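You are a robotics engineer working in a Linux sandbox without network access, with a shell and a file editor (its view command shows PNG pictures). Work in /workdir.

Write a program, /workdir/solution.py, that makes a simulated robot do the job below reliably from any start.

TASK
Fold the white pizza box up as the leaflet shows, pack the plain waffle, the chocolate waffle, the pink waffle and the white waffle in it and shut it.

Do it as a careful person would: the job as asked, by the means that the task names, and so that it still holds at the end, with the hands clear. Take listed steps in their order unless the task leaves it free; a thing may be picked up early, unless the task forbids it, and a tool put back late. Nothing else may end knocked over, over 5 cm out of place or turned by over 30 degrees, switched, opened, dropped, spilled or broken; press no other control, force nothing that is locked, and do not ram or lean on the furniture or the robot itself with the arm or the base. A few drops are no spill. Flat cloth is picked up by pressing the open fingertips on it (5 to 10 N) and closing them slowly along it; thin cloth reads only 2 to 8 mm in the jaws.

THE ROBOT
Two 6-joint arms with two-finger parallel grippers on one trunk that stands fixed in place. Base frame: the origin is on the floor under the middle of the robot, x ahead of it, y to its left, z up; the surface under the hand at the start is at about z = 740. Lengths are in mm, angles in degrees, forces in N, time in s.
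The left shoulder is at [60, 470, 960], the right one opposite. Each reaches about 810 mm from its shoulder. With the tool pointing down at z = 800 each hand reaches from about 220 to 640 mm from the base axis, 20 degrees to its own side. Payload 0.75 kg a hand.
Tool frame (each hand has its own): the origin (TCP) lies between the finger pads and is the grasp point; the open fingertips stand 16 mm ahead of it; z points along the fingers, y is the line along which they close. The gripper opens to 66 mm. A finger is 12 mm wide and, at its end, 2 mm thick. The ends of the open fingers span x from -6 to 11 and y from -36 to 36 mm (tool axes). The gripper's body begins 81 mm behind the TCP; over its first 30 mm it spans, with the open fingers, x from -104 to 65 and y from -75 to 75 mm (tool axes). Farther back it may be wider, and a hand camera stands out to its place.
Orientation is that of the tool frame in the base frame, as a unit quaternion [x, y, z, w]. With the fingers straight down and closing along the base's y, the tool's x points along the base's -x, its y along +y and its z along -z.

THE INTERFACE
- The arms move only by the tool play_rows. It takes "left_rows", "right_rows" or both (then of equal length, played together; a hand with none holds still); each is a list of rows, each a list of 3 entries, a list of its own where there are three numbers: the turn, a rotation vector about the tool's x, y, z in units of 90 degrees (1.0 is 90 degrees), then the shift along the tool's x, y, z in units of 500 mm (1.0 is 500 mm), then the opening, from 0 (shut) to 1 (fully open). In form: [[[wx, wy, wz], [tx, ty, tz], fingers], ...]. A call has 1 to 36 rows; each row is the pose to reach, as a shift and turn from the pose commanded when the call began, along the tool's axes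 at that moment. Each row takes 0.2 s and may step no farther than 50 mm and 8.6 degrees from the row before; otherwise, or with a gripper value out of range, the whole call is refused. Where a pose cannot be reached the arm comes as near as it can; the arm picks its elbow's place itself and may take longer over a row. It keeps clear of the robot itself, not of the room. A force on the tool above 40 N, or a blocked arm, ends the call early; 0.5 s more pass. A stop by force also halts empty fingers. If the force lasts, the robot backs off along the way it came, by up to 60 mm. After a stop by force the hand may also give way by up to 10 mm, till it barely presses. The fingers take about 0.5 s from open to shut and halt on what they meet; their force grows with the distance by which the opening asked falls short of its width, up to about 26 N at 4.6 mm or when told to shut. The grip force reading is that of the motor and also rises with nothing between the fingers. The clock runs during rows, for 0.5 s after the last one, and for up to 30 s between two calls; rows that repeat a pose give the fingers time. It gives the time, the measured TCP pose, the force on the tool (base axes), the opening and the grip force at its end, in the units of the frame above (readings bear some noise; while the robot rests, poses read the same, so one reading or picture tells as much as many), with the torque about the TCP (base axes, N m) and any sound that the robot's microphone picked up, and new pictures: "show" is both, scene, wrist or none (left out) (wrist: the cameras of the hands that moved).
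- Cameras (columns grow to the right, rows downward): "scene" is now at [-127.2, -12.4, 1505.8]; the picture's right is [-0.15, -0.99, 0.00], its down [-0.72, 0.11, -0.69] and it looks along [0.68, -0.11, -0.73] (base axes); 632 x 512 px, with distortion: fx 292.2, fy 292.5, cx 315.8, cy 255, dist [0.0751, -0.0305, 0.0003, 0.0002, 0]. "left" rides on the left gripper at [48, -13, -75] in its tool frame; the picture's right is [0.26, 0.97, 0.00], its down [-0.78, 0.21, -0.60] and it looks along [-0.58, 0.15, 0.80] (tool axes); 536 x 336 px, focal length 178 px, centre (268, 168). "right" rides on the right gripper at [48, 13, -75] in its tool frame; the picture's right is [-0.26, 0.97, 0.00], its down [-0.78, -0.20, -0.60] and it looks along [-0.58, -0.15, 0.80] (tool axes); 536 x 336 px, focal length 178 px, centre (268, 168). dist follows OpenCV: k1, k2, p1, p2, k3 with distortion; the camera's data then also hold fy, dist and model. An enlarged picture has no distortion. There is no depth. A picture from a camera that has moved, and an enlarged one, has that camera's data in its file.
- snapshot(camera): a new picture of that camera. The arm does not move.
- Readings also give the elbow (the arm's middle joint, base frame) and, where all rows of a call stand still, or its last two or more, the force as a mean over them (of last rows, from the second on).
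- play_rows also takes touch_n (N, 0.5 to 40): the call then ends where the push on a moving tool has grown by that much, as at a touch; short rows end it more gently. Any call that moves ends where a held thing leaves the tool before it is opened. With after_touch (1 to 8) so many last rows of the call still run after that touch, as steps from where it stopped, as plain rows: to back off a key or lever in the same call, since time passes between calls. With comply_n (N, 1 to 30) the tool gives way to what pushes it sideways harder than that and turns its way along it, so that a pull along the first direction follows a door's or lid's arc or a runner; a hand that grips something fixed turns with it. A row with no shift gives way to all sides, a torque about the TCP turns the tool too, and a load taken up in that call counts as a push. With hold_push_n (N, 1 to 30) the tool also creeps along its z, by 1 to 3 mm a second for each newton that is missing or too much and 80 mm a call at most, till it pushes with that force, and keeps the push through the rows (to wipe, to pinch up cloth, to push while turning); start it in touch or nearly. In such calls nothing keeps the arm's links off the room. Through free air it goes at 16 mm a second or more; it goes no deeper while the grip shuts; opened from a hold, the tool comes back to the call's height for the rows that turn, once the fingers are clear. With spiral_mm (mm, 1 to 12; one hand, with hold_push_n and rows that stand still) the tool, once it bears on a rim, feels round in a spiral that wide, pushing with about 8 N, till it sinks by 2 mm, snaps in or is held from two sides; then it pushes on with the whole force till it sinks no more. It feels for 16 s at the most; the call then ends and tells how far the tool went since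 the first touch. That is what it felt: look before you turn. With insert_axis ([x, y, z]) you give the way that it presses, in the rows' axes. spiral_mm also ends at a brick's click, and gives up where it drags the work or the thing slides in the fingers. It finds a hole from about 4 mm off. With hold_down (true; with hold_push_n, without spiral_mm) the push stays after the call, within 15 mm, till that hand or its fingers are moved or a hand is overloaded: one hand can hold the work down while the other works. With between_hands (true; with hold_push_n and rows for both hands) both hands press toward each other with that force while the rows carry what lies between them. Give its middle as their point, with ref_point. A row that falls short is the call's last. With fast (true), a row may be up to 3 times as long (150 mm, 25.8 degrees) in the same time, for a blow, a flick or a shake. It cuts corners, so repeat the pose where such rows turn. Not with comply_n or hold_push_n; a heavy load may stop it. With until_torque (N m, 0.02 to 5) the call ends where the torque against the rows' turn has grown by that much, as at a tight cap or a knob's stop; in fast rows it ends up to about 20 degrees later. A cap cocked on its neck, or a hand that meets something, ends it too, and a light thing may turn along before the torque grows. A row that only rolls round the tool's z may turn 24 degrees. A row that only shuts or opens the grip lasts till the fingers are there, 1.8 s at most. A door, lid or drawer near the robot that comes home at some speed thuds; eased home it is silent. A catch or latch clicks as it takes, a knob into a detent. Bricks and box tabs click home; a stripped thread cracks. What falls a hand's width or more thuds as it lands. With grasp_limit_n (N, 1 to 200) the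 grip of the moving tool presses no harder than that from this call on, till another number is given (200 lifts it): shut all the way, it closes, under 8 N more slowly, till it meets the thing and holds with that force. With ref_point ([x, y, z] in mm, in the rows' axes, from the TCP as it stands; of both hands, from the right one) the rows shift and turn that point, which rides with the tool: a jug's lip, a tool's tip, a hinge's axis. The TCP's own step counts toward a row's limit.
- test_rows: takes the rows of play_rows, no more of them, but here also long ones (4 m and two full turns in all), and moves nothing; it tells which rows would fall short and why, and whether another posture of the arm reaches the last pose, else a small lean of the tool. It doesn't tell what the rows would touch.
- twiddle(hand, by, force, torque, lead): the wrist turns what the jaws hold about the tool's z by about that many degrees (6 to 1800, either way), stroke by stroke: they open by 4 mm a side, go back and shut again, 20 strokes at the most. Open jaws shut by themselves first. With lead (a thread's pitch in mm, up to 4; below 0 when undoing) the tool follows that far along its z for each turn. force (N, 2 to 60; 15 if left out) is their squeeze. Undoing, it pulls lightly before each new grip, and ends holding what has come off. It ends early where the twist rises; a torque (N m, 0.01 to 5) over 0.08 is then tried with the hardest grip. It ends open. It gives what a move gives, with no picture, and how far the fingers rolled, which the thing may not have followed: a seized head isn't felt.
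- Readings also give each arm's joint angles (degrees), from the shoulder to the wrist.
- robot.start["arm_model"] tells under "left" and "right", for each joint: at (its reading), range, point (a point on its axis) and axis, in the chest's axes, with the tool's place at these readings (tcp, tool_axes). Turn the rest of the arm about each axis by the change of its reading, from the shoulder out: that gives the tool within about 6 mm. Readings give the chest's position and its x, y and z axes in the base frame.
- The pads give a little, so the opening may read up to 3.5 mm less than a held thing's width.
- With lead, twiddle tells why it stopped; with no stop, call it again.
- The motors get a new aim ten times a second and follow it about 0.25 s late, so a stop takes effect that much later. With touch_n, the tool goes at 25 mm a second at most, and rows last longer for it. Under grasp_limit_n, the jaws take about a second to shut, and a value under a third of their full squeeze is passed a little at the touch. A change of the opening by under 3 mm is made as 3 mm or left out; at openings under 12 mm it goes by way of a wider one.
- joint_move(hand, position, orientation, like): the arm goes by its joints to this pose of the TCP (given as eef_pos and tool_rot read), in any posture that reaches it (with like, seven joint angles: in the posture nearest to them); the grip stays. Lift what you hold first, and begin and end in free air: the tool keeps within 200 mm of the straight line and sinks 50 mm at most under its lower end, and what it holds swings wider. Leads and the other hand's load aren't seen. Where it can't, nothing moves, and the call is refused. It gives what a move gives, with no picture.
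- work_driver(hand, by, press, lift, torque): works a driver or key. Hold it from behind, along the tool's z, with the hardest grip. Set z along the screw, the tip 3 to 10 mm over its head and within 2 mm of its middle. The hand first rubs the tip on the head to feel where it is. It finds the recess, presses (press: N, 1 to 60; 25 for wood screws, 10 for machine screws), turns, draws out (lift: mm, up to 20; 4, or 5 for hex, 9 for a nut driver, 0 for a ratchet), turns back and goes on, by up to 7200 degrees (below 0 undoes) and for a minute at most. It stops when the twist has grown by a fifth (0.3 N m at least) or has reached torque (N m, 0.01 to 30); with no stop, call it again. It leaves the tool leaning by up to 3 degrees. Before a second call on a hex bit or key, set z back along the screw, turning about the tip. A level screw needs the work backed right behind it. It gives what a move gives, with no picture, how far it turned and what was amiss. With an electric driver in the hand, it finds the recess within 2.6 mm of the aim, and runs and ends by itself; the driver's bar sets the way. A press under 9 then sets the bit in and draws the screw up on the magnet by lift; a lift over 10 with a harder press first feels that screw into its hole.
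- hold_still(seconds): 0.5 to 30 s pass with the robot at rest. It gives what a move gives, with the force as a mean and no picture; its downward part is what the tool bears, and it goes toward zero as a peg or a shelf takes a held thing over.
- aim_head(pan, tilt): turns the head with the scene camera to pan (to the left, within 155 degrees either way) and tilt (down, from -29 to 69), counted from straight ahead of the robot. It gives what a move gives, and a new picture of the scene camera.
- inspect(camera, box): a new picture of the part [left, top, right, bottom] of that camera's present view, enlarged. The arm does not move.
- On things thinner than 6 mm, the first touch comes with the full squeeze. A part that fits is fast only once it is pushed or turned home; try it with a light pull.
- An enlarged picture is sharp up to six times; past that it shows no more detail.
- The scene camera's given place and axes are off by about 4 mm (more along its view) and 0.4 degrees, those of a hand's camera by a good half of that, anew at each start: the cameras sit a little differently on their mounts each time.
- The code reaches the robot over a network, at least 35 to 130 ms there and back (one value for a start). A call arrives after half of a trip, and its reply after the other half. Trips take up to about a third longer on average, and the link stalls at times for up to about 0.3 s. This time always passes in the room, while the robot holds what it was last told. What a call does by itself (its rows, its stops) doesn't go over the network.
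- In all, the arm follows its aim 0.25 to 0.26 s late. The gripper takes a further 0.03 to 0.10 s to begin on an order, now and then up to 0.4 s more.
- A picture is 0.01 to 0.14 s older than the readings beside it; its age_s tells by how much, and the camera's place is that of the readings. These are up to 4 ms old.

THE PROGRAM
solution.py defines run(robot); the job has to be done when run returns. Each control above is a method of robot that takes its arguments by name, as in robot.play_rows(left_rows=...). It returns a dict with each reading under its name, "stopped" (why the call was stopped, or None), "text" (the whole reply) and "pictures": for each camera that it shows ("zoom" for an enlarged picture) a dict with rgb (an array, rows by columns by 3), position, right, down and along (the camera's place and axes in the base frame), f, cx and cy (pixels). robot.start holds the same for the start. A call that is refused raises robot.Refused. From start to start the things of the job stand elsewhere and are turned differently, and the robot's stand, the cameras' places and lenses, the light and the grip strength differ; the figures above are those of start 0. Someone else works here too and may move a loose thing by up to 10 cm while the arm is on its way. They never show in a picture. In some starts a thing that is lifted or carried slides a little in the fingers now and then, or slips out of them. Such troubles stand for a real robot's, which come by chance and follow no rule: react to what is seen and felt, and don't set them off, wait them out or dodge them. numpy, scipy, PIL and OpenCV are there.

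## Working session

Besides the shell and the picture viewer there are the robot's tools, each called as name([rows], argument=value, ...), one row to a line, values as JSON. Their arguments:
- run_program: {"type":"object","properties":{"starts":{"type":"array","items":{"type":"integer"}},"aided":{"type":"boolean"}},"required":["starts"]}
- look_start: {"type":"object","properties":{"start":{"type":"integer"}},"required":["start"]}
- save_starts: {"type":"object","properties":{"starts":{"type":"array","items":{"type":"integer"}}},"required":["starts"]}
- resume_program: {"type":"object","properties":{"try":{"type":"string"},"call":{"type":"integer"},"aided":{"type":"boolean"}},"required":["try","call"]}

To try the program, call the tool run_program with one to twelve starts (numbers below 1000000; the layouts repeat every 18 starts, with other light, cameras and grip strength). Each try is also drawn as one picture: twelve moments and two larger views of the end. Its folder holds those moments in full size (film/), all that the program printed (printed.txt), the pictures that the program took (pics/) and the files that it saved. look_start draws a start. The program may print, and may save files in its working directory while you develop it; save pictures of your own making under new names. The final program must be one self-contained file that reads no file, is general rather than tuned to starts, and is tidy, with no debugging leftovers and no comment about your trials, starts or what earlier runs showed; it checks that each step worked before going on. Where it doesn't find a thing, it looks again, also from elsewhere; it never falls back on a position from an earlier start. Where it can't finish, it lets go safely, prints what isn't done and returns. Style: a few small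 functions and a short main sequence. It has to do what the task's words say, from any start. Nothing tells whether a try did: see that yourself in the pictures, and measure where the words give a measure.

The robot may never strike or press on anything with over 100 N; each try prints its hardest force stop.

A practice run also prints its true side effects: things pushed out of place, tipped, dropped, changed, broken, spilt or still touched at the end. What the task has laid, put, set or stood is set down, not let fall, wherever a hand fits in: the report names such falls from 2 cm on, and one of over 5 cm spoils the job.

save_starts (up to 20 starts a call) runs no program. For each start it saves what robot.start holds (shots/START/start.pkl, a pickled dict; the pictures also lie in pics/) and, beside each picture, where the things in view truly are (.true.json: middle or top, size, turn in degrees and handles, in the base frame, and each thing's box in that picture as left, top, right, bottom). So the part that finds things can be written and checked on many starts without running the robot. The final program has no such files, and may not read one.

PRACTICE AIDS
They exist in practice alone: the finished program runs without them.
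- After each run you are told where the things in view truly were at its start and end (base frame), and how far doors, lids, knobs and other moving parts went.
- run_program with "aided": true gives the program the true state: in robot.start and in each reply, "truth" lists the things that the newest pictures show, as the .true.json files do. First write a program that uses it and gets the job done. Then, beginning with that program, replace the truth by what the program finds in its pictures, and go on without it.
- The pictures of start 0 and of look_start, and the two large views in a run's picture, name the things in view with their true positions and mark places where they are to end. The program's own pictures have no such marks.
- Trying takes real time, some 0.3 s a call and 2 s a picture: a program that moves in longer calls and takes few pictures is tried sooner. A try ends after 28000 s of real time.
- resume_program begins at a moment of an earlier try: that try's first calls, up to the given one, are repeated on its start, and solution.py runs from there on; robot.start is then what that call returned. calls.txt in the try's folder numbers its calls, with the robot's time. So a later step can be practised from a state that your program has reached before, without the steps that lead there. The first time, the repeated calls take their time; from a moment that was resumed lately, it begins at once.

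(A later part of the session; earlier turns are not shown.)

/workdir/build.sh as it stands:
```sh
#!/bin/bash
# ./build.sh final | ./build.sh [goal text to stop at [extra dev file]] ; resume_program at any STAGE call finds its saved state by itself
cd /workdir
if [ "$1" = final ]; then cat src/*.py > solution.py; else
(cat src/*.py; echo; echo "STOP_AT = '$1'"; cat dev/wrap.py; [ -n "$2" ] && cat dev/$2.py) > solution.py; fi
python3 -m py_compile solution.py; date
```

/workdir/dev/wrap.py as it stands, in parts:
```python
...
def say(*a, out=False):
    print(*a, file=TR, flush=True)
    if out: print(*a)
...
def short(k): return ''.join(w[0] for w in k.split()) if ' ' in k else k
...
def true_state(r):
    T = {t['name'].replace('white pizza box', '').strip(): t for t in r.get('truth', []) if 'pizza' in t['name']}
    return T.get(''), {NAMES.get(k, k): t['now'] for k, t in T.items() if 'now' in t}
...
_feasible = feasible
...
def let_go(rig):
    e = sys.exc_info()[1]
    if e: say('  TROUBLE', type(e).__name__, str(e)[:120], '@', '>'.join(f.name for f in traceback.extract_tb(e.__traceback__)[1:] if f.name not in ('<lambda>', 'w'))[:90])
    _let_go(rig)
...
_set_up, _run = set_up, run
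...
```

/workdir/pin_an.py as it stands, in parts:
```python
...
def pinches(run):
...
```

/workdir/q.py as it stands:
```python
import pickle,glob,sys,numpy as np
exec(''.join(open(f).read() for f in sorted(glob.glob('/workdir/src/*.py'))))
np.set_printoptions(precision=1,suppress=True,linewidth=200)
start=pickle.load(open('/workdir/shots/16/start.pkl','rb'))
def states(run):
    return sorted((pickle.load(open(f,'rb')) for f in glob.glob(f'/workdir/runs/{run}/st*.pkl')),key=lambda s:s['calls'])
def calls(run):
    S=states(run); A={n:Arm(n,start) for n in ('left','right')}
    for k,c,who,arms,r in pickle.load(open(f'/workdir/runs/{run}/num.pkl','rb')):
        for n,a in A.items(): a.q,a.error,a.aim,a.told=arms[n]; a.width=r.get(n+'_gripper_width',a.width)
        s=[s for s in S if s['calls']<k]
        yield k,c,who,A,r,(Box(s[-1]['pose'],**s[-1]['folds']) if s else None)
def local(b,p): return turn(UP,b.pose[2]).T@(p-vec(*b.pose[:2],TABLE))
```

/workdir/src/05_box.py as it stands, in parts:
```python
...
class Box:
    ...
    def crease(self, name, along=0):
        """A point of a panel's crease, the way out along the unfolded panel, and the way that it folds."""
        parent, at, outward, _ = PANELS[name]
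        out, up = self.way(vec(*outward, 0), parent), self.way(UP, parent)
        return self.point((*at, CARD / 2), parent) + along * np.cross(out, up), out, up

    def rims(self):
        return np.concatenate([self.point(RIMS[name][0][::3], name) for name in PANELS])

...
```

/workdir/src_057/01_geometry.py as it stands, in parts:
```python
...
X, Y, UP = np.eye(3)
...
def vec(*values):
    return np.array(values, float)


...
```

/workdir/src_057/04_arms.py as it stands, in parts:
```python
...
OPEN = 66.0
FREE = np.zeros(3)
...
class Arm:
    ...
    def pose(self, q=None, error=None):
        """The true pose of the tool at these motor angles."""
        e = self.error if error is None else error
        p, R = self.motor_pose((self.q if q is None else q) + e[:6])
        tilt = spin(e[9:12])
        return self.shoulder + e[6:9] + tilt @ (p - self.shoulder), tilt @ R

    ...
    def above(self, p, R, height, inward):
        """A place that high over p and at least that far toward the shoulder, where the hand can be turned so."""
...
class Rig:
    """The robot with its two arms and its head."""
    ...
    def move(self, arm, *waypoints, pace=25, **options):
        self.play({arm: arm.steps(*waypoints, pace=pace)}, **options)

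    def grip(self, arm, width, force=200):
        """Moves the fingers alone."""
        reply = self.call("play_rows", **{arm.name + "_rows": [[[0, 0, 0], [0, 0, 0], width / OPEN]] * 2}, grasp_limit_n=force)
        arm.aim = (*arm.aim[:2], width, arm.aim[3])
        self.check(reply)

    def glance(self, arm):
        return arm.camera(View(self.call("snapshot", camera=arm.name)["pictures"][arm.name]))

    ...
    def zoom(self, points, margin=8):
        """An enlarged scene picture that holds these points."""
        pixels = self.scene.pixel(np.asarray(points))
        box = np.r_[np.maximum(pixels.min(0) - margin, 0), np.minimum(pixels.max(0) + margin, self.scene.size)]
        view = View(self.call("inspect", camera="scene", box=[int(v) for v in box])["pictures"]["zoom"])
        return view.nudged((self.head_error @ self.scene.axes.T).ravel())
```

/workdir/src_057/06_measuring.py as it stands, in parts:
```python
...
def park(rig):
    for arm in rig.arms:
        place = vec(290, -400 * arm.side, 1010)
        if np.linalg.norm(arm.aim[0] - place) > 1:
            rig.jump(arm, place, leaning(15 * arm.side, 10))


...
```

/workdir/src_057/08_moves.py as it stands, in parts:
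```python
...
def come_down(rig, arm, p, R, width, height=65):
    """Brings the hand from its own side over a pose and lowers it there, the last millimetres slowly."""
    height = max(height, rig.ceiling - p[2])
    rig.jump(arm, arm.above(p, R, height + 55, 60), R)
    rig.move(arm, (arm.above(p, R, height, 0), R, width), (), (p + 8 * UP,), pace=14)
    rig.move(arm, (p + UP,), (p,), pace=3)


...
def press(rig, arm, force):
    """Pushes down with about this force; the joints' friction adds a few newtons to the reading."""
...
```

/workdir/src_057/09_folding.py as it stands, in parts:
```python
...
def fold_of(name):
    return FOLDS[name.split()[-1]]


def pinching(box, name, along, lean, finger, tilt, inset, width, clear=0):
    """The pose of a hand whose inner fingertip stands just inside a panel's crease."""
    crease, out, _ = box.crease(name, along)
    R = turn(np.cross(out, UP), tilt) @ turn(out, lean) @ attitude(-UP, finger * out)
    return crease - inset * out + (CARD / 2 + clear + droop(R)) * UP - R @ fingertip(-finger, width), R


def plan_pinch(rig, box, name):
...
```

```bash
cd /workdir && python3 - <<'E'
import sys; sys.argv=['x']
from pin_an import *
from collections import defaultdict
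G=defaultdict(list)
for r in (16,7,0,13,3,1,2,4,6,9,15):
    for c in pinches(f'057_start{r}'):
        s=c['steps']; n=sum(x['who']=='press' for x in s)
        if len(s)<n+3: continue
        G[(c['key'],c['hand'][0],'rev' if r in (1,7,15) else '')].append(f"{r}:{c['before']:.0f}>{c['after']:.0f}(H{s[n+1]['H']:.0f},m{c['moved']:.0f})")
for k,v in sorted(G.items()):
    seen=defaultdict(int); out=[]
    for x in v:
        seen[x.split(':')[0]]+=1
        if seen[x.split(':')[0]]<=3: out.append(x)
    print(*k,*out)
E
grep -B4 -A3 -m1 "STOP" runs/057_start6/trace.txt | cut -c1-200
```

```text
flap l rev 7:0>2(H-1,m3) 7:2>15(H-2,m5) 7:15>21(H-3,m-2) 1:0>22(H-2,m-2)
flap r  16:0>23(H-1,m-8) 0:0>21(H1,m-7) 3:0>22(H-0,m-1) 2:0>10(H1,m4) 2:10>10(H-1,m8) 2:10>11(H-1,m5) 4:0>23(H-1,m-2)
liner l  16:0>16(H1,m-4) 0:0>13(H-0,m-4) 0:13>23(H0,m-1) 3:0>16(H0,m-1) 2:0>16(H-2,m-4) 4:0>17(H0,m-0) 6:0>13(H-0,m-2) 6:13>23(H-2,m-3) 9:0>13(H-3,m-1) 9:13>23(H0,m-3)
liner r rev 7:0>14(H2,m-1) 7:14>18(H0,m-1) 1:0>11(H3,m-0) 1:11>19(H-1,m-1) 15:0>13(H1,m4) 15:13>22(H-2,m-0)
ls l  16:0>20(H6,m-4) 0:0>11(H10,m-12) 0:11>26(H7,m-9) 3:0>14(H0,m-5) 3:14>28(H4,m-6) 2:0>17(H6,m-6) 4:0>20(H9,m-9) 6:0>0(H4,m-7) 6:0>7(H6,m-4) 6:7>21(H8,m-10) 9:0>0(H3,m-8) 9:0>4(H6,m-4) 9:4>12(H7,m-15)
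ls r rev 7:0>0(H2,m-7) 7:0>0(H0,m3) 7:0>16(H1,m-3) 1:0>19(H-1,m-4) 15:0>5(H-0,m-4) 15:5>24(H1,m-2)
lw l rev 7:0>11(H-1,m1) 7:11>30(H-1,m-1) 1:0>0(H-1,m4) 1:0>0(H-2,m5) 1:0>5(H-2,m4) 15:0>0(H-1,m4) 15:0>0(H-2,m6) 15:0>0(H-1,m6)
lw r  16:0>18(H4,m1) 0:0>21(H10,m-5) 3:0>20(H4,m-3) 2:0>13(H8,m-3) 2:13>28(H10,m-3) 4:0>23(H10,m-3)
rs l  16:0>4(H0,m-5) 16:4>24(H0,m-11) 0:0>21(H0,m-6) 13:0>16(H7,m-4) 3:0>21(H2,m-2) 2:0>11(H-1,m2) 2:11>28(H-3,m-4) 4:0>22(H-0,m-2) 6:0>21(H-1,m-9) 9:0>13(H-1,m2) 9:13>30(H-1,m-2)
rs l rev 7:0>21(H7,m-6) 1:0>4(H5,m-4) 1:4>22(H4,m-3) 15:0>13(H-0,m-6) 15:13>28(H6,m-11)
rw l rev 7:0>22(H10,m-4) 1:0>12(H10,m-4) 1:12>30(H7,m-2)
rw r  16:0>24(H-0,m-8) 0:0>23(H-2,m-11) 3:0>25(H1,m-3) 2:0>5(H1,m-2) 2:5>28(H1,m-2) 4:0>25(H-1,m-1) 6:0>0(H-2,m3) 6:0>0(H-1,m3) 6:0>0(H-2,m6) 9:0>0(H0,m2) 9:0>0(H-0,m3) 9:0>0(H-3,m5)
      #397 724s play_ click_tabs<act R tip[347.9 196.  798.1] F[ 2.  4. 14.] w0.0 
      #398 726s play_ click_tabs<act R tip[347.7 193.2 795.3] F[-1. -3. 19.] w0.0 
      #399 727s play_ click_tabs<act R tip[347.5 193.6 795.2] F[ 1.  4. 27.] w0.0 
      #400 728s play_ click_tabs<act L tip[434.  191.4 755.9] F[ 0.  0. -0.] w11.2 
   STOP #400 ['click_tabs', 'act'] stopped in row 2 (right hand): the force on the tool passed its limit at 40 N (the readings are from after the
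  TROUBLE Trouble stopped in row 2 (right hand): the force on the tool passed its limit at 40 N (the readings are from after the stop); th @ act>click_tabs>grip>check
      #401 728s play_ let_go<let_go L tip[434.  191.4 755.9] F[-0. -0.  1.] w11.2 
      #402 730s play_ let_go<let_go L tip[434.1 191.5 756. ] F[-2.  2.  0.] w25.2 
```

```bash
cd /workdir && cat > dev/x3.py <<'E'

VAR = dict(A=(-2.4, 10.5, 0, 4), B=(-2.4, 13, 6, 4), C=(-2.4, 17, 10, 4), D=(-2.4, 21, 13, 4), E=(-3.3, 17, 10, 4), F=(-2.4, 13, 6, 12), G=(-2.4, 17, 0, 4), H=(-1.6, 17, 10, 4))
def truth_now(rig, box):
    rig.zoom(box.rims()); return true_state(D['reply'])
def trial(rig, box, name, level, squeeze, shove, n):
    arm, *stance = _feasible(plan_pinch(rig, box, name)); length = fold_of(name).length
    wide = min(length + 17, OPEN); inset = wide - length - 5.5; out = box.crease(name)[1]
    hand = lambda tilt, width, clear=0: pinching(box, name, *stance, tilt, inset, width, clear)
    come_down(rig, arm, *hand(level, wide), wide, 30); press(rig, arm, 24)
    rig.move(arm, (*hand(level, length + inset - 3), length + inset - 3, arm.aim[3] - shove * out))
    rig.grip(arm, 0, squeeze); w0 = arm.width; g = D['reply'][arm.name + '_finger_force']
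    with suppress(Slip): rig.move(arm, *[(*hand(t, w0 - t / 10), 0) for t in np.linspace(level, 9, n + 1)[1:]], pace=45)
    w1 = arm.width; f = np.linalg.norm(arm.force); _, now = truth_now(rig, box)
    if name not in now: rig.glance(arm); _, now = true_state(D['reply'])
    p, R = arm.pose()
    rig.move(arm, (p, R, arm.width + 1, FREE), (p + 4 * UP,), (p + 10 * UP, R, wide), hand(0, wide, 14), pace=12, grasp_limit_n=200)
    if now.get(name, 9) > 1.5:
        rig.move(arm, (*hand(-1, 40, 14), 40), hand(-1, 40, 3), (*hand(-1, 40, 0), 40, -9 * UP), (), (*hand(0, 40, 14), 40, FREE), pace=6)
    rig.move(arm, (arm.above(*arm.aim[:2], 60, 0),))
    return arm, f"{now.get(name, -9):.0f}/{w0 - w1:.0f}", f"w{w0:.1f} g{g} F{f:.0f}"
def run(robot):
    rig = Rig(robot); box = _set_up(rig); b0, _ = truth_now(rig, box); off = box.pose - vec(*b0['centre'][:2], b0['yaw']); res = {}
    last = None
    for v, a in VAR.items():
        for name in ('right wing', 'left wing', 'flap', 'liner'):
            c = plan_pinch(rig, box, name)
            if c[0] > 90: continue
            if last is not None and last is not c[1]: park(rig)
            try: last, r, more = trial(rig, box, name, *a)
            except Trouble as e: let_go(rig); r, more = 'T', str(e)[:40]
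            before = box.pose; b, now = truth_now(rig, box)
            if b is None: park(rig); b, now = truth_now(rig, box)
            box.pose = vec(*b['centre'][:2], b['yaw']) + off
            res.setdefault(name, []).append(f"{v}:{r}/m{(box.pose - before)[:2] @ box.crease(name)[1][:2]:.0f}" + (f"(r{now[name]:.0f})" if now.get(name, 0) > 2 else '')); say('TRIAL', name, v, r, more)
    for k, r in res.items(): print(short(k), *r)
E
./build.sh "" x3
```

```text
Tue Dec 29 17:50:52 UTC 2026
```

run_program(starts=[6,9,15,2], aided=true)

```text
start 6: the program ran to its end; ended at 514 s after 312 calls; force stops 3, the hardest at 48 N; side effects: waffle box on the floor; picture: runs/058_start6/film.png
truly, at the start (base frame, mm): white pizza box middle [438.0, 133.0, 741.0], turned 164.0 degrees; plain waffle middle [657.0, -323.0, 760.0], turned 82.0 degrees; white pizza box inside top [438.0, 131.0, 743.0], turned 164.0 degrees; chocolate waffle middle [574.0, -307.0, 760.0], turned 75.0 degrees; pink waffle middle [492.0, -290.0, 760.0], turned 81.0 degrees; white waffle middle [410.0, -274.0, 760.0], turned 77.0 degrees; white pizza box back wall middle [409.0, 32.0, 741.0], turned to -0.0 degrees (shut 90.0, open 0.0); white pizza box right back ear middle [283.0, 69.0, 741.0], turned to 0.0 degrees (shut 90.0, open 0.0); white pizza box lid middle [382.0, -63.0, 741.0], turned to -0.0 degrees (shut 90.0, open 0.0); white pizza box right lid wing middle [265.0, -32.0, 741.0], turned to 0.0 degrees (shut 90.0, open 0.0); white pizza box right side middle [312.0, 169.0, 741.0], turned to -0.0 degrees (shut 90.0, open 0.0); power valve middle [450.0, -453.0, 792.0], turned -90.0 degrees; white pizza box left back ear middle [536.0, -3.0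, 741.0], turned to 0.0 degrees (shut 90.0, open 0.0); power valve middle [515.0, -453.0, 792.0], turned -90.0 degrees; white pizza box lid flap middle [356.0, -154.0, 741.0], turned to 0.0 degrees (shut 90.0, open 0.0); small valve middle [360.0, -445.0, 778.0], turned -90.0 degrees
truly, at the end (base frame, mm): white pizza box middle [53.0, 432.0, 23.0], turned 38.0 degrees; plain waffle middle [657.0, -323.0, 760.0], turned 82.0 degrees; chocolate waffle middle [574.0, -307.0, 760.0], turned 75.0 degrees; pink waffle middle [492.0, -290.0, 760.0], turned 81.0 degrees; white waffle middle [410.0, -274.0, 760.0], turned 77.0 degrees; wheel unit middle [382.0, 436.0, 769.0], turned -90.0 degrees; ball castor middle [382.0, 368.0, 753.0], turned -90.0 degrees; wheel unit middle [382.0, 506.0, 769.0], turned -90.0 degrees; small valve middle [360.0, -445.0, 778.0], turned -90.0 degrees; waffle board middle [533.0, -299.0, 745.0], turned 79.0 degrees; side brush middle [496.0, 389.0, 747.0], turned -90.0 degrees; side brush middle [496.0, 481.0, 747.0], turned -90.0 degrees; power valve middle [450.0, -453.0, 792.0], turned -90.0 degrees; small valve middle [360.0, -495.0, 778.0], turned -90.0 degrees; small valve block middle [360.0, -495.0, 748.0], turned -90.0 degrees; mop plate middle [575.0, 446.0, 748.0], turned -90.0 degrees
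truly, parts that move: white pizza box back wall turns from 90 (shut) to 0 (open) degrees: -0 at the start, -1.8 to 0.1 on the way, 0 at the end; white pizza box right back ear turns from 90 (shut) to 0 (open) degrees: 0 at the start, 0 to 0.7 on the way, 0.7 at the end; white pizza box lid turns from 90 (shut) to 0 (open) degrees: -0 at the start, -0.2 to 0.1 on the way, 0.1 at the end; white pizza box right lid wing turns from 90 (shut) to 0 (open) degrees: 0 at the start, -0.9 to 14.4 on the way, -0.1 at the end; white pizza box right side turns from 90 (shut) to 0 (open) degrees: -0 at the start, -0 to 3.8 on the way, 1.1 at the end; white pizza box left back ear turns from 90 (shut) to 0 (open) degrees: 0 at the start, 0 to 0.1 on the way, 0 at the end; white pizza box lid flap turns from 90 (shut) to 0 (open) degrees: 0 at the start, 0 to 14.7 on the way, 0.8 at the end; white pizza box right front ear turns from 90 (shut) to 0 (open) degrees: -0 at the start, -0 to 0.1 on the way, 0 at the end
rw A:13/0/m0 B:T/m-1 C:14/0/m-1 D:T/m8
lw A:14/1/m-1 B:13/0/m0 C:10/1/m-6 D:9/0/m-17 E:11/0/m-8
flap A:14/1/m2 B:T/m-3 C:15/1/m-2 D:1/38/m6 E:-9/0/m467
liner A:6/0/m0 B:6/0/m0 C:6/1/m-4 D:10/0/m-35

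start 9: the program ran to its end; ended at 666 s after 393 calls; force stops 1, the hardest at 49 N; side effects: none; picture: runs/058_start9/film.png
truly, at the start (base frame, mm): white pizza box middle [465.0, 90.0, 741.0], turned -179.0 degrees; plain waffle middle [400.0, -301.0, 760.0], turned -83.0 degrees; white pizza box inside top [465.0, 88.0, 743.0], turned -179.0 degrees; chocolate waffle middle [484.0, -296.0, 760.0], turned -90.0 degrees; pink waffle middle [568.0, -290.0, 760.0], turned -84.0 degrees; white waffle middle [651.0, -284.0, 760.0], turned -88.0 degrees; white pizza box right side middle [333.0, 88.0, 741.0], turned to 0.0 degrees (shut 90.0, open 0.0); white pizza box right back ear middle [334.0, -15.0, 741.0], turned to 0.0 degrees (shut 90.0, open 0.0); white pizza box right front ear middle [332.0, 193.0, 741.0], turned to -0.0 degrees (shut 90.0, open 0.0); power valve middle [400.0, -403.0, 792.0], turned -90.0 degrees; power valve middle [465.0, -403.0, 792.0], turned -90.0 degrees; white pizza box back wall middle [466.0, -14.0, 741.0], turned to -0.0 degrees (shut 90.0, open 0.0); power valve middle [530.0, -403.0, 792.0], turned -90.0 degrees; rectifier valve middle [465.0, -468.0, 792.0], turned -90.0 degrees; white pizza box right lid wing middle [346.0, -118.0, 741.0], turned to 0.0 degrees (shut 90.0, open 0.0); white pizza box front wall middle [463.0, 194.0, 741.0], turned to -0.0 degrees (shut 90.0, open 0.0)
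truly, at the end (base frame, mm): white pizza box middle [492.0, 56.0, 742.0], turned -176.0 degrees; plain waffle middle [400.0, -321.0, 760.0], turned -85.0 degrees; white pizza box inside top [492.0, 55.0, 743.0], turned -176.0 degrees; chocolate waffle middle [485.0, -323.0, 760.0], turned -92.0 degrees; pink waffle middle [568.0, -318.0, 760.0], turned -86.0 degrees; white waffle middle [652.0, -315.0, 760.0], turned -90.0 degrees; white pizza box wall top middle [484.0, 189.0, 742.0], turned to -0.0 degrees (shut 90.0, open 0.0); white pizza box inner wall middle [482.0, 217.0, 741.0], turned to 0.0 degrees (shut 90.0, open 0.0); white pizza box front wall middle [485.0, 161.0, 742.0], turned to 0.0 degrees (shut 90.0, open 0.0); white pizza box right front ear middle [354.0, 153.0, 742.0], turned to 0.1 degrees (shut 90.0, open 0.0); white pizza box left front ear middle [617.0, 170.0, 742.0], turned to 0.0 degrees (shut 90.0, open 0.0); white pizza box right side middle [361.0, 48.0, 742.0], turned to 0.0 degrees (shut 90.0, open 0.0); white pizza box left side middle [623.0, 65.0, 742.0], turned to 0.0 degrees (shut 90.0, open 0.0); small valve middle [310.0, -395.0, 778.0], turned -90.0 degrees; small valve middle [310.0, -445.0, 778.0], turned -90.0 degrees; power valve middle [400.0, -404.0, 792.0], turned -90.0 degrees
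truly, parts that move: white pizza box right side turns from 90 (shut) to 0 (open) degrees: 0 at the start, 0 to 0 on the way, 0 at the end; white pizza box right back ear turns from 90 (shut) to 0 (open) degrees: 0 at the start, 0 to 0 on the way, 0 at the end; white pizza box right front ear turns from 90 (shut) to 0 (open) degrees: -0 at the start, -0 to 0.1 on the way, 0.1 at the end; white pizza box back wall turns from 90 (shut) to 0 (open) degrees: -0 at the start, -0.1 to -0 on the way, -0 at the end; white pizza box right lid wing turns from 90 (shut) to 0 (open) degrees: 0 at the start, -0.1 to 14.7 on the way, 0.1 at the end; white pizza box front wall turns from 90 (shut) to 0 (open) degrees: -0 at the start, -0.2 to -0 on the way, 0 at the end; white pizza box lid turns from 90 (shut) to 0 (open) degrees: 0 at the start, 0 to 0.1 on the way, 0 at the end; white pizza box lid flap turns from 90 (shut) to 0 (open) degrees: 0 at the start, -0.1 to 14 on the way, -0 at the end
rw A:15/1/m0 B:14/1/m0 C:14/1/m-1 D:13/1/m-6 E:14/1/m-3 F:14/1/m0 G:14/1/m-0 H:14/1/m-4
flap A:0/9/m3 B:T/m-1 C:14/1/m-3 D:13/1/m-5 E:-0/0/m-49 F:14/1/m-1 G:14/1/m0 H:13/1/m-1
liner A:6/0/m1 B:6/1/m-0 C:10/2/m-13 D:8/0/m-36 E:0/26/m-40 F:6/1/m-3 G:9/0/m-1 H:6/0/m-1

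start 15: the program ran to its end; ended at 519 s after 299 calls; force stops 0; side effects: none; picture: runs/058_start15/film.png
truly, at the start (base frame, mm): white pizza box middle [444.0, 21.0, 741.0], turned -24.0 degrees; plain waffle middle [582.0, -276.0, 760.0], turned 94.0 degrees; white pizza box inside top [445.0, 23.0, 743.0], turned -24.0 degrees; chocolate waffle middle [498.0, -277.0, 760.0], turned 87.0 degrees; pink waffle middle [414.0, -278.0, 760.0], turned 93.0 degrees; white waffle middle [330.0, -280.0, 760.0], turned 89.0 degrees; power valve middle [400.0, -403.0, 792.0], turned -90.0 degrees; power valve middle [465.0, -403.0, 792.0], turned -90.0 degrees; rectifier valve middle [465.0, -468.0, 792.0], turned -90.0 degrees; small valve middle [310.0, -395.0, 778.0], turned -90.0 degrees; small valve middle [400.0, -468.0, 778.0], turned -90.0 degrees; small valve middle [310.0, -445.0, 778.0], turned -90.0 degrees; power valve middle [530.0, -403.0, 792.0], turned -90.0 degrees; power valve middle [530.0, -468.0, 792.0], turned -90.0 degrees; valve block middle [465.0, -435.0, 748.0], turned -90.0 degrees; small valve middle [310.0, -495.0, 778.0], turned -90.0 degrees
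truly, at the end (base frame, mm): white pizza box middle [467.0, 0.0, 742.0], turned -22.0 degrees; plain waffle middle [582.0, -276.0, 760.0], turned 94.0 degrees; white pizza box inside top [467.0, 2.0, 743.0], turned -22.0 degrees; chocolate waffle middle [498.0, -277.0, 760.0], turned 87.0 degrees; pink waffle middle [414.0, -278.0, 760.0], turned 93.0 degrees; white waffle middle [330.0, -280.0, 760.0], turned 89.0 degrees; white pizza box inner wall middle [406.0, -148.0, 741.0], turned to 0.0 degrees (shut 90.0, open 0.0); white pizza box wall top middle [417.0, -122.0, 742.0], turned to -0.0 degrees (shut 90.0, open 0.0); white pizza box front wall middle [427.0, -96.0, 742.0], turned to 0.0 degrees (shut 90.0, open 0.0); white pizza box left front ear middle [305.0, -47.0, 742.0], turned to 0.0 degrees (shut 90.0, open 0.0); white pizza box right front ear middle [549.0, -146.0, 742.0], turned to 0.0 degrees (shut 90.0, open 0.0); waffle board middle [456.0, -278.0, 745.0], turned 91.0 degrees; white pizza box left side middle [345.0, 50.0, 742.0], turned to 0.0 degrees (shut 90.0, open 0.0); white pizza box right side middle [589.0, -49.0, 742.0], turned to 0.0 degrees (shut 90.0, open 0.0); ball castor middle [332.0, 418.0, 753.0], turned -90.0 degrees; wheel unit middle [332.0, 486.0, 769.0], turned -90.0 degrees
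truly, parts that move: white pizza box front wall turns from 90 (shut) to 0 (open) degrees: -0 at the start, -0.1 to -0 on the way, 0 at the end; white pizza box left side turns from 90 (shut) to 0 (open) degrees: 0 at the start, 0 to 0 on the way, 0 at the end; white pizza box wall top turns from 90 (shut) to 0 (open) degrees: -0 at the start, -0.1 to 5.9 on the way, -0 at the end; white pizza box left front ear turns from 90 (shut) to 0 (open) degrees: -0 at the start, -0 to -0 on the way, 0 at the end; white pizza box inner wall turns from 90 (shut) to 0 (open) degrees: -0 at the start, -0.1 to 5.7 on the way, 0 at the end; white pizza box back wall turns from 90 (shut) to 0 (open) degrees: -0 at the start, -0.1 to -0 on the way, -0 at the end; white pizza box left back ear turns from 90 (shut) to 0 (open) degrees: 0 at the start, 0 to 0 on the way, 0 at the end; white pizza box right side turns from 90 (shut) to 0 (open) degrees: 0 at the start, 0 to 0 on the way, 0 at the end
lw A:0/14/m6 B:15/1/m0 C:15/1/m-6 D:15/0/m-7 E:15/1/m-6 F:16/1/m0 G:16/4/m0 H:16/1/m-3
flap A:14/1/m0 B:13/1/m-2 C:12/1/m-8 D:9/1/m-15 E:11/1/m-8 F:13/1/m-1 G:14/1/m1 H:13/0/m-4
liner D:0/33/m-22 H:6/1/m-4

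start 2: the program ran to its end; ended at 698 s after 412 calls; force stops 1, the hardest at 52 N; side effects: none; picture: runs/058_start2/film.png
truly, at the start (base frame, mm): white pizza box middle [434.0, 112.0, 741.0], turned 168.0 degrees; plain waffle middle [590.0, -260.0, 760.0], turned 96.0 degrees; white pizza box inside top [433.0, 110.0, 743.0], turned 168.0 degrees; chocolate waffle middle [506.0, -265.0, 760.0], turned 89.0 degrees; pink waffle middle [423.0, -270.0, 760.0], turned 95.0 degrees; white waffle middle [339.0, -275.0, 760.0], turned 91.0 degrees; white pizza box right side middle [305.0, 139.0, 741.0], turned to 0.0 degrees (shut 90.0, open 0.0); white pizza box right back ear middle [283.0, 38.0, 741.0], turned to 0.0 degrees (shut 90.0, open 0.0); white pizza box back wall middle [412.0, 10.0, 741.0], turned to -0.0 degrees (shut 90.0, open 0.0); white pizza box right front ear middle [327.0, 242.0, 741.0], turned to -0.0 degrees (shut 90.0, open 0.0); white pizza box right lid wing middle [272.0, -65.0, 741.0], turned to 0.0 degrees (shut 90.0, open 0.0); white pizza box front wall middle [455.0, 214.0, 741.0], turned to -0.0 degrees (shut 90.0, open 0.0); white pizza box lid middle [391.0, -87.0, 741.0], turned to 0.0 degrees (shut 90.0, open 0.0); power valve middle [400.0, -403.0, 792.0], turned -90.0 degrees; small valve middle [310.0, -395.0, 778.0], turned -90.0 degrees; white pizza box wall top middle [461.0, 242.0, 741.0], turned to -0.0 degrees (shut 90.0, open 0.0)
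truly, at the end (base frame, mm): white pizza box middle [383.0, 68.0, 742.0], turned 158.0 degrees; plain waffle middle [588.0, -268.0, 760.0], turned 103.0 degrees; white pizza box inside top [383.0, 66.0, 743.0], turned 158.0 degrees; chocolate waffle middle [506.0, -281.0, 760.0], turned 95.0 degrees; pink waffle middle [423.0, -293.0, 760.0], turned 101.0 degrees; white waffle middle [340.0, -304.0, 760.0], turned 96.0 degrees; white pizza box wall top middle [432.0, 191.0, 742.0], turned to -0.1 degrees (shut 90.0, open 0.0); white pizza box inner wall middle [443.0, 217.0, 741.0], turned to 0.1 degrees (shut 90.0, open 0.0); white pizza box front wall middle [422.0, 164.0, 742.0], turned to 0.0 degrees (shut 90.0, open 0.0); white pizza box left front ear middle [544.0, 116.0, 742.0], turned to 0.0 degrees (shut 90.0, open 0.0); white pizza box right front ear middle [300.0, 214.0, 742.0], turned to 0.0 degrees (shut 90.0, open 0.0); white pizza box left side middle [506.0, 19.0, 742.0], turned to 0.0 degrees (shut 90.0, open 0.0); white pizza box right side middle [261.0, 116.0, 742.0], turned to 0.0 degrees (shut 90.0, open 0.0); small valve middle [310.0, -395.0, 778.0], turned -90.0 degrees; small valve middle [310.0, -445.0, 778.0], turned -90.0 degrees; power valve middle [400.0, -403.0, 792.0], turned -90.0 degrees
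truly, parts that move: white pizza box right side turns from 90 (shut) to 0 (open) degrees: 0 at the start, 0 to 0 on the way, 0 at the end; white pizza box right back ear turns from 90 (shut) to 0 (open) degrees: 0 at the start, 0 to 0.1 on the way, 0 at the end; white pizza box back wall turns from 90 (shut) to 0 (open) degrees: -0 at the start, -0.1 to -0 on the way, -0 at the end; white pizza box right front ear turns from 90 (shut) to 0 (open) degrees: -0 at the start, -0 to -0 on the way, 0 at the end; white pizza box right lid wing turns from 90 (shut) to 0 (open) degrees: 0 at the start, 0 to 13.4 on the way, 0.1 at the end; white pizza box front wall turns from 90 (shut) to 0 (open) degrees: -0 at the start, -0.1 to -0 on the way, 0 at the end; white pizza box lid turns from 90 (shut) to 0 (open) degrees: 0 at the start, 0 to 0.1 on the way, 0 at the end; white pizza box wall top turns from 90 (shut) to 0 (open) degrees: -0 at the start, -0.2 to 6.9 on the way, -0.1 at the end
rw A:13/1/m0
lw A:15/0/m-2 B:13/1/m-2 C:12/0/m-4 D:10/0/m-9 E:11/0/m-11 F:14/1/m-3 G:14/1/m-1 H:12/1/m-3
flap A:14/1/m-2 B:14/1/m0 C:14/1/m-3 D:13/0/m-7 E:15/1/m-2 F:1/33/m11 G:T/m-1 H:1/31/m9
liner A:6/0/m1 B:6/0/m0 C:6/0/m-4 D:10/0/m-28 E:10/0/m-19 F:6/0/m0 G:6/0/m0 H:6/0/m-0
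```

```bash
cd /workdir && grep -B13 "TRIAL flap E" runs/058_start6/trace.txt | cut -c1-150; grep -B14 -m1 "TRIAL right wing B" runs/058_start6/trace.txt | head -9| cut -c1-150; for r in 9 2; do grep -B2 -m1 STOP runs/058_start$r/trace.txt | cut -c1-130; done
```

```text
      #301 499s play_ press<trial R tip[ 251.3 -172.   734.8] F[-0. -1.  2.] w58.5 
      #302 501s play_ press<trial R tip[ 246.7 -181.9  725.7] F[1. 0. 1.] w58.5 
      #303 502s play_ press<trial R tip[ 245.9 -183.2  724.7] F[-2. -2.  2.] w58.5 
   TEXT #303 ['press', 'trial'] heard: thud
      #304 503s play_ trial<run R tip[ 255.4 -170.   730. ] F[-3. -4.  2.] w49.6 
      #305 506s play_ trial<run R tip[ 255.5 -167.5  730.1] F[-0. -2.  1.] w0.0 
      #306 507s play_ trial<run R tip[ 270.  -146.3  729.3] F[-3. -4.  2.] w0.0 
      #307 507s inspe truth_now<trial 
      #308 507s snaps trial<run 
      #309 510s play_ trial<run R tip[ 256.1 -164.1  757.5] F[ 3.  5. -4.] w57.8 
      #310 512s play_ trial<run R tip[ 262.4 -156.9  757.8] F[-0.  0. -5.] w39.8 
      #311 514s play_ trial<run R tip[ 263.  -156.1  817.6] F[ 0. -1. -4.] w39.8 
      #312 514s inspe truth_now<run 
TRIAL flap E -9/0 w0.0 g26.5 F6
      #111 171s play_ trial<run L tip[267.8 -33.7 742.4] F[-4. -1. 28.] w53.7 
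      #112 177s play_ trial<run L tip[267.8 -33.7 742.4] F[-5.  3. 29.] w53.4 
      #113 179s play_ trial<run L tip[268.3 -34.3 747.4] F[-6.  0. 24.] w53.0 
      #114 179s inspe truth_now<trial TRUE rw=14
      #115 180s play_ trial<run L tip[265.  -33.6 748.5] F[ 0. -0.  2.] w60.5 
   STOP #115 ['trial', 'run'] stopped in row 2 (left hand): the force on the tool passed its limit at 48 N (the readings are from after the 
  TROUBLE Trouble stopped in row 2 (left hand): the force on the tool passed its limit at 48 N (the readings are from after the stop); the @ trial>mov
      #116 180s play_ let_go<let_go L tip[265.2 -33.5 748.5] F[-1.  2.  2.] w59.2 
      #117 182s play_ let_go<let_go L tip[264.6 -34.  748.9] F[-1.  2.  3.] w66.0 
      #112 174s inspe truth_now<trial TRUE flap=14
      #113 174s play_ trial<run R tip[ 459.4 -209.   748.8] F[ 1. -0.  0.] w58.4 
   STOP #113 ['trial', 'run'] stopped in row 2 (right hand): the force on the tool passed its limit at 49 N (the readings are from
      #347 588s inspe truth_now<trial TRUE flap=15
      #348 589s play_ trial<run R tip[ 277.  -208.6  745.2] F[ 1.  2. -2.] w52.4 
   STOP #348 ['trial', 'run'] stopped in row 2 (right hand): the force on the tool passed its limit at 52 N (the readings are from
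```

```bash
cd /workdir && wc -l src/*.py && cat build.sh && ls dev runs | tail -80
```

```text
   85 src/01_geometry.py
   66 src/02_cameras.py
   65 src/03_blank.py
  252 src/04_arms.py
  220 src/05_box.py
  117 src/06_measuring.py
   90 src/07_planning.py
  143 src/08_moves.py
  209 src/09_folding.py
   90 src/10_lid.py
  134 src/11_waffles.py
   50 src/12_main.py
 1521 total
#!/bin/bash
# ./build.sh final | ./build.sh [goal text to stop at [extra dev file]] ; resume_program at any STAGE call finds its saved state by itself
cd /workdir
if [ "$1" = final ]; then cat src/*.py > solution.py; else
(cat src/*.py; echo; echo "STOP_AT = '$1'"; cat dev/wrap.py; [ -n "$2" ] && cat dev/$2.py) > solution.py; fi
python3 -m py_compile solution.py; date
014_start16
015_start16
016_start16
017_start16
018_start16
019_start16
020_start16
021_start16
022_start16
023_start16
024_start16
025_start16
026_start16
027_start16
028_start16
029_start16
030_start16
031_start16
032_start16
033_start16
034_start16
035_start16
036_start16
037_start16
038_start16
039_start16
040_start16
041_start16
042_start16
043_start16
044_start16
045_start16
046_start16
047_start16
048_start16
049_start16
050_start0
050_start1
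050_start2
050_start3
050_start4
050_start5
051_start16
052_start0
052_start16
052_start7
053_start0
053_start13
053_start7
053_start9
054_start0
054_start13
054_start16
054_start3
054_start7
055_start0
055_start1
055_start13
055_start16
055_start2
055_start3
055_start4
055_start7
056_start2
057_start0
057_start1
057_start12
057_start13
057_start15
057_start16
057_start2
057_start3
057_start4
057_start6
057_start7
057_start9
058_start15
058_start2
058_start6
058_start9
```

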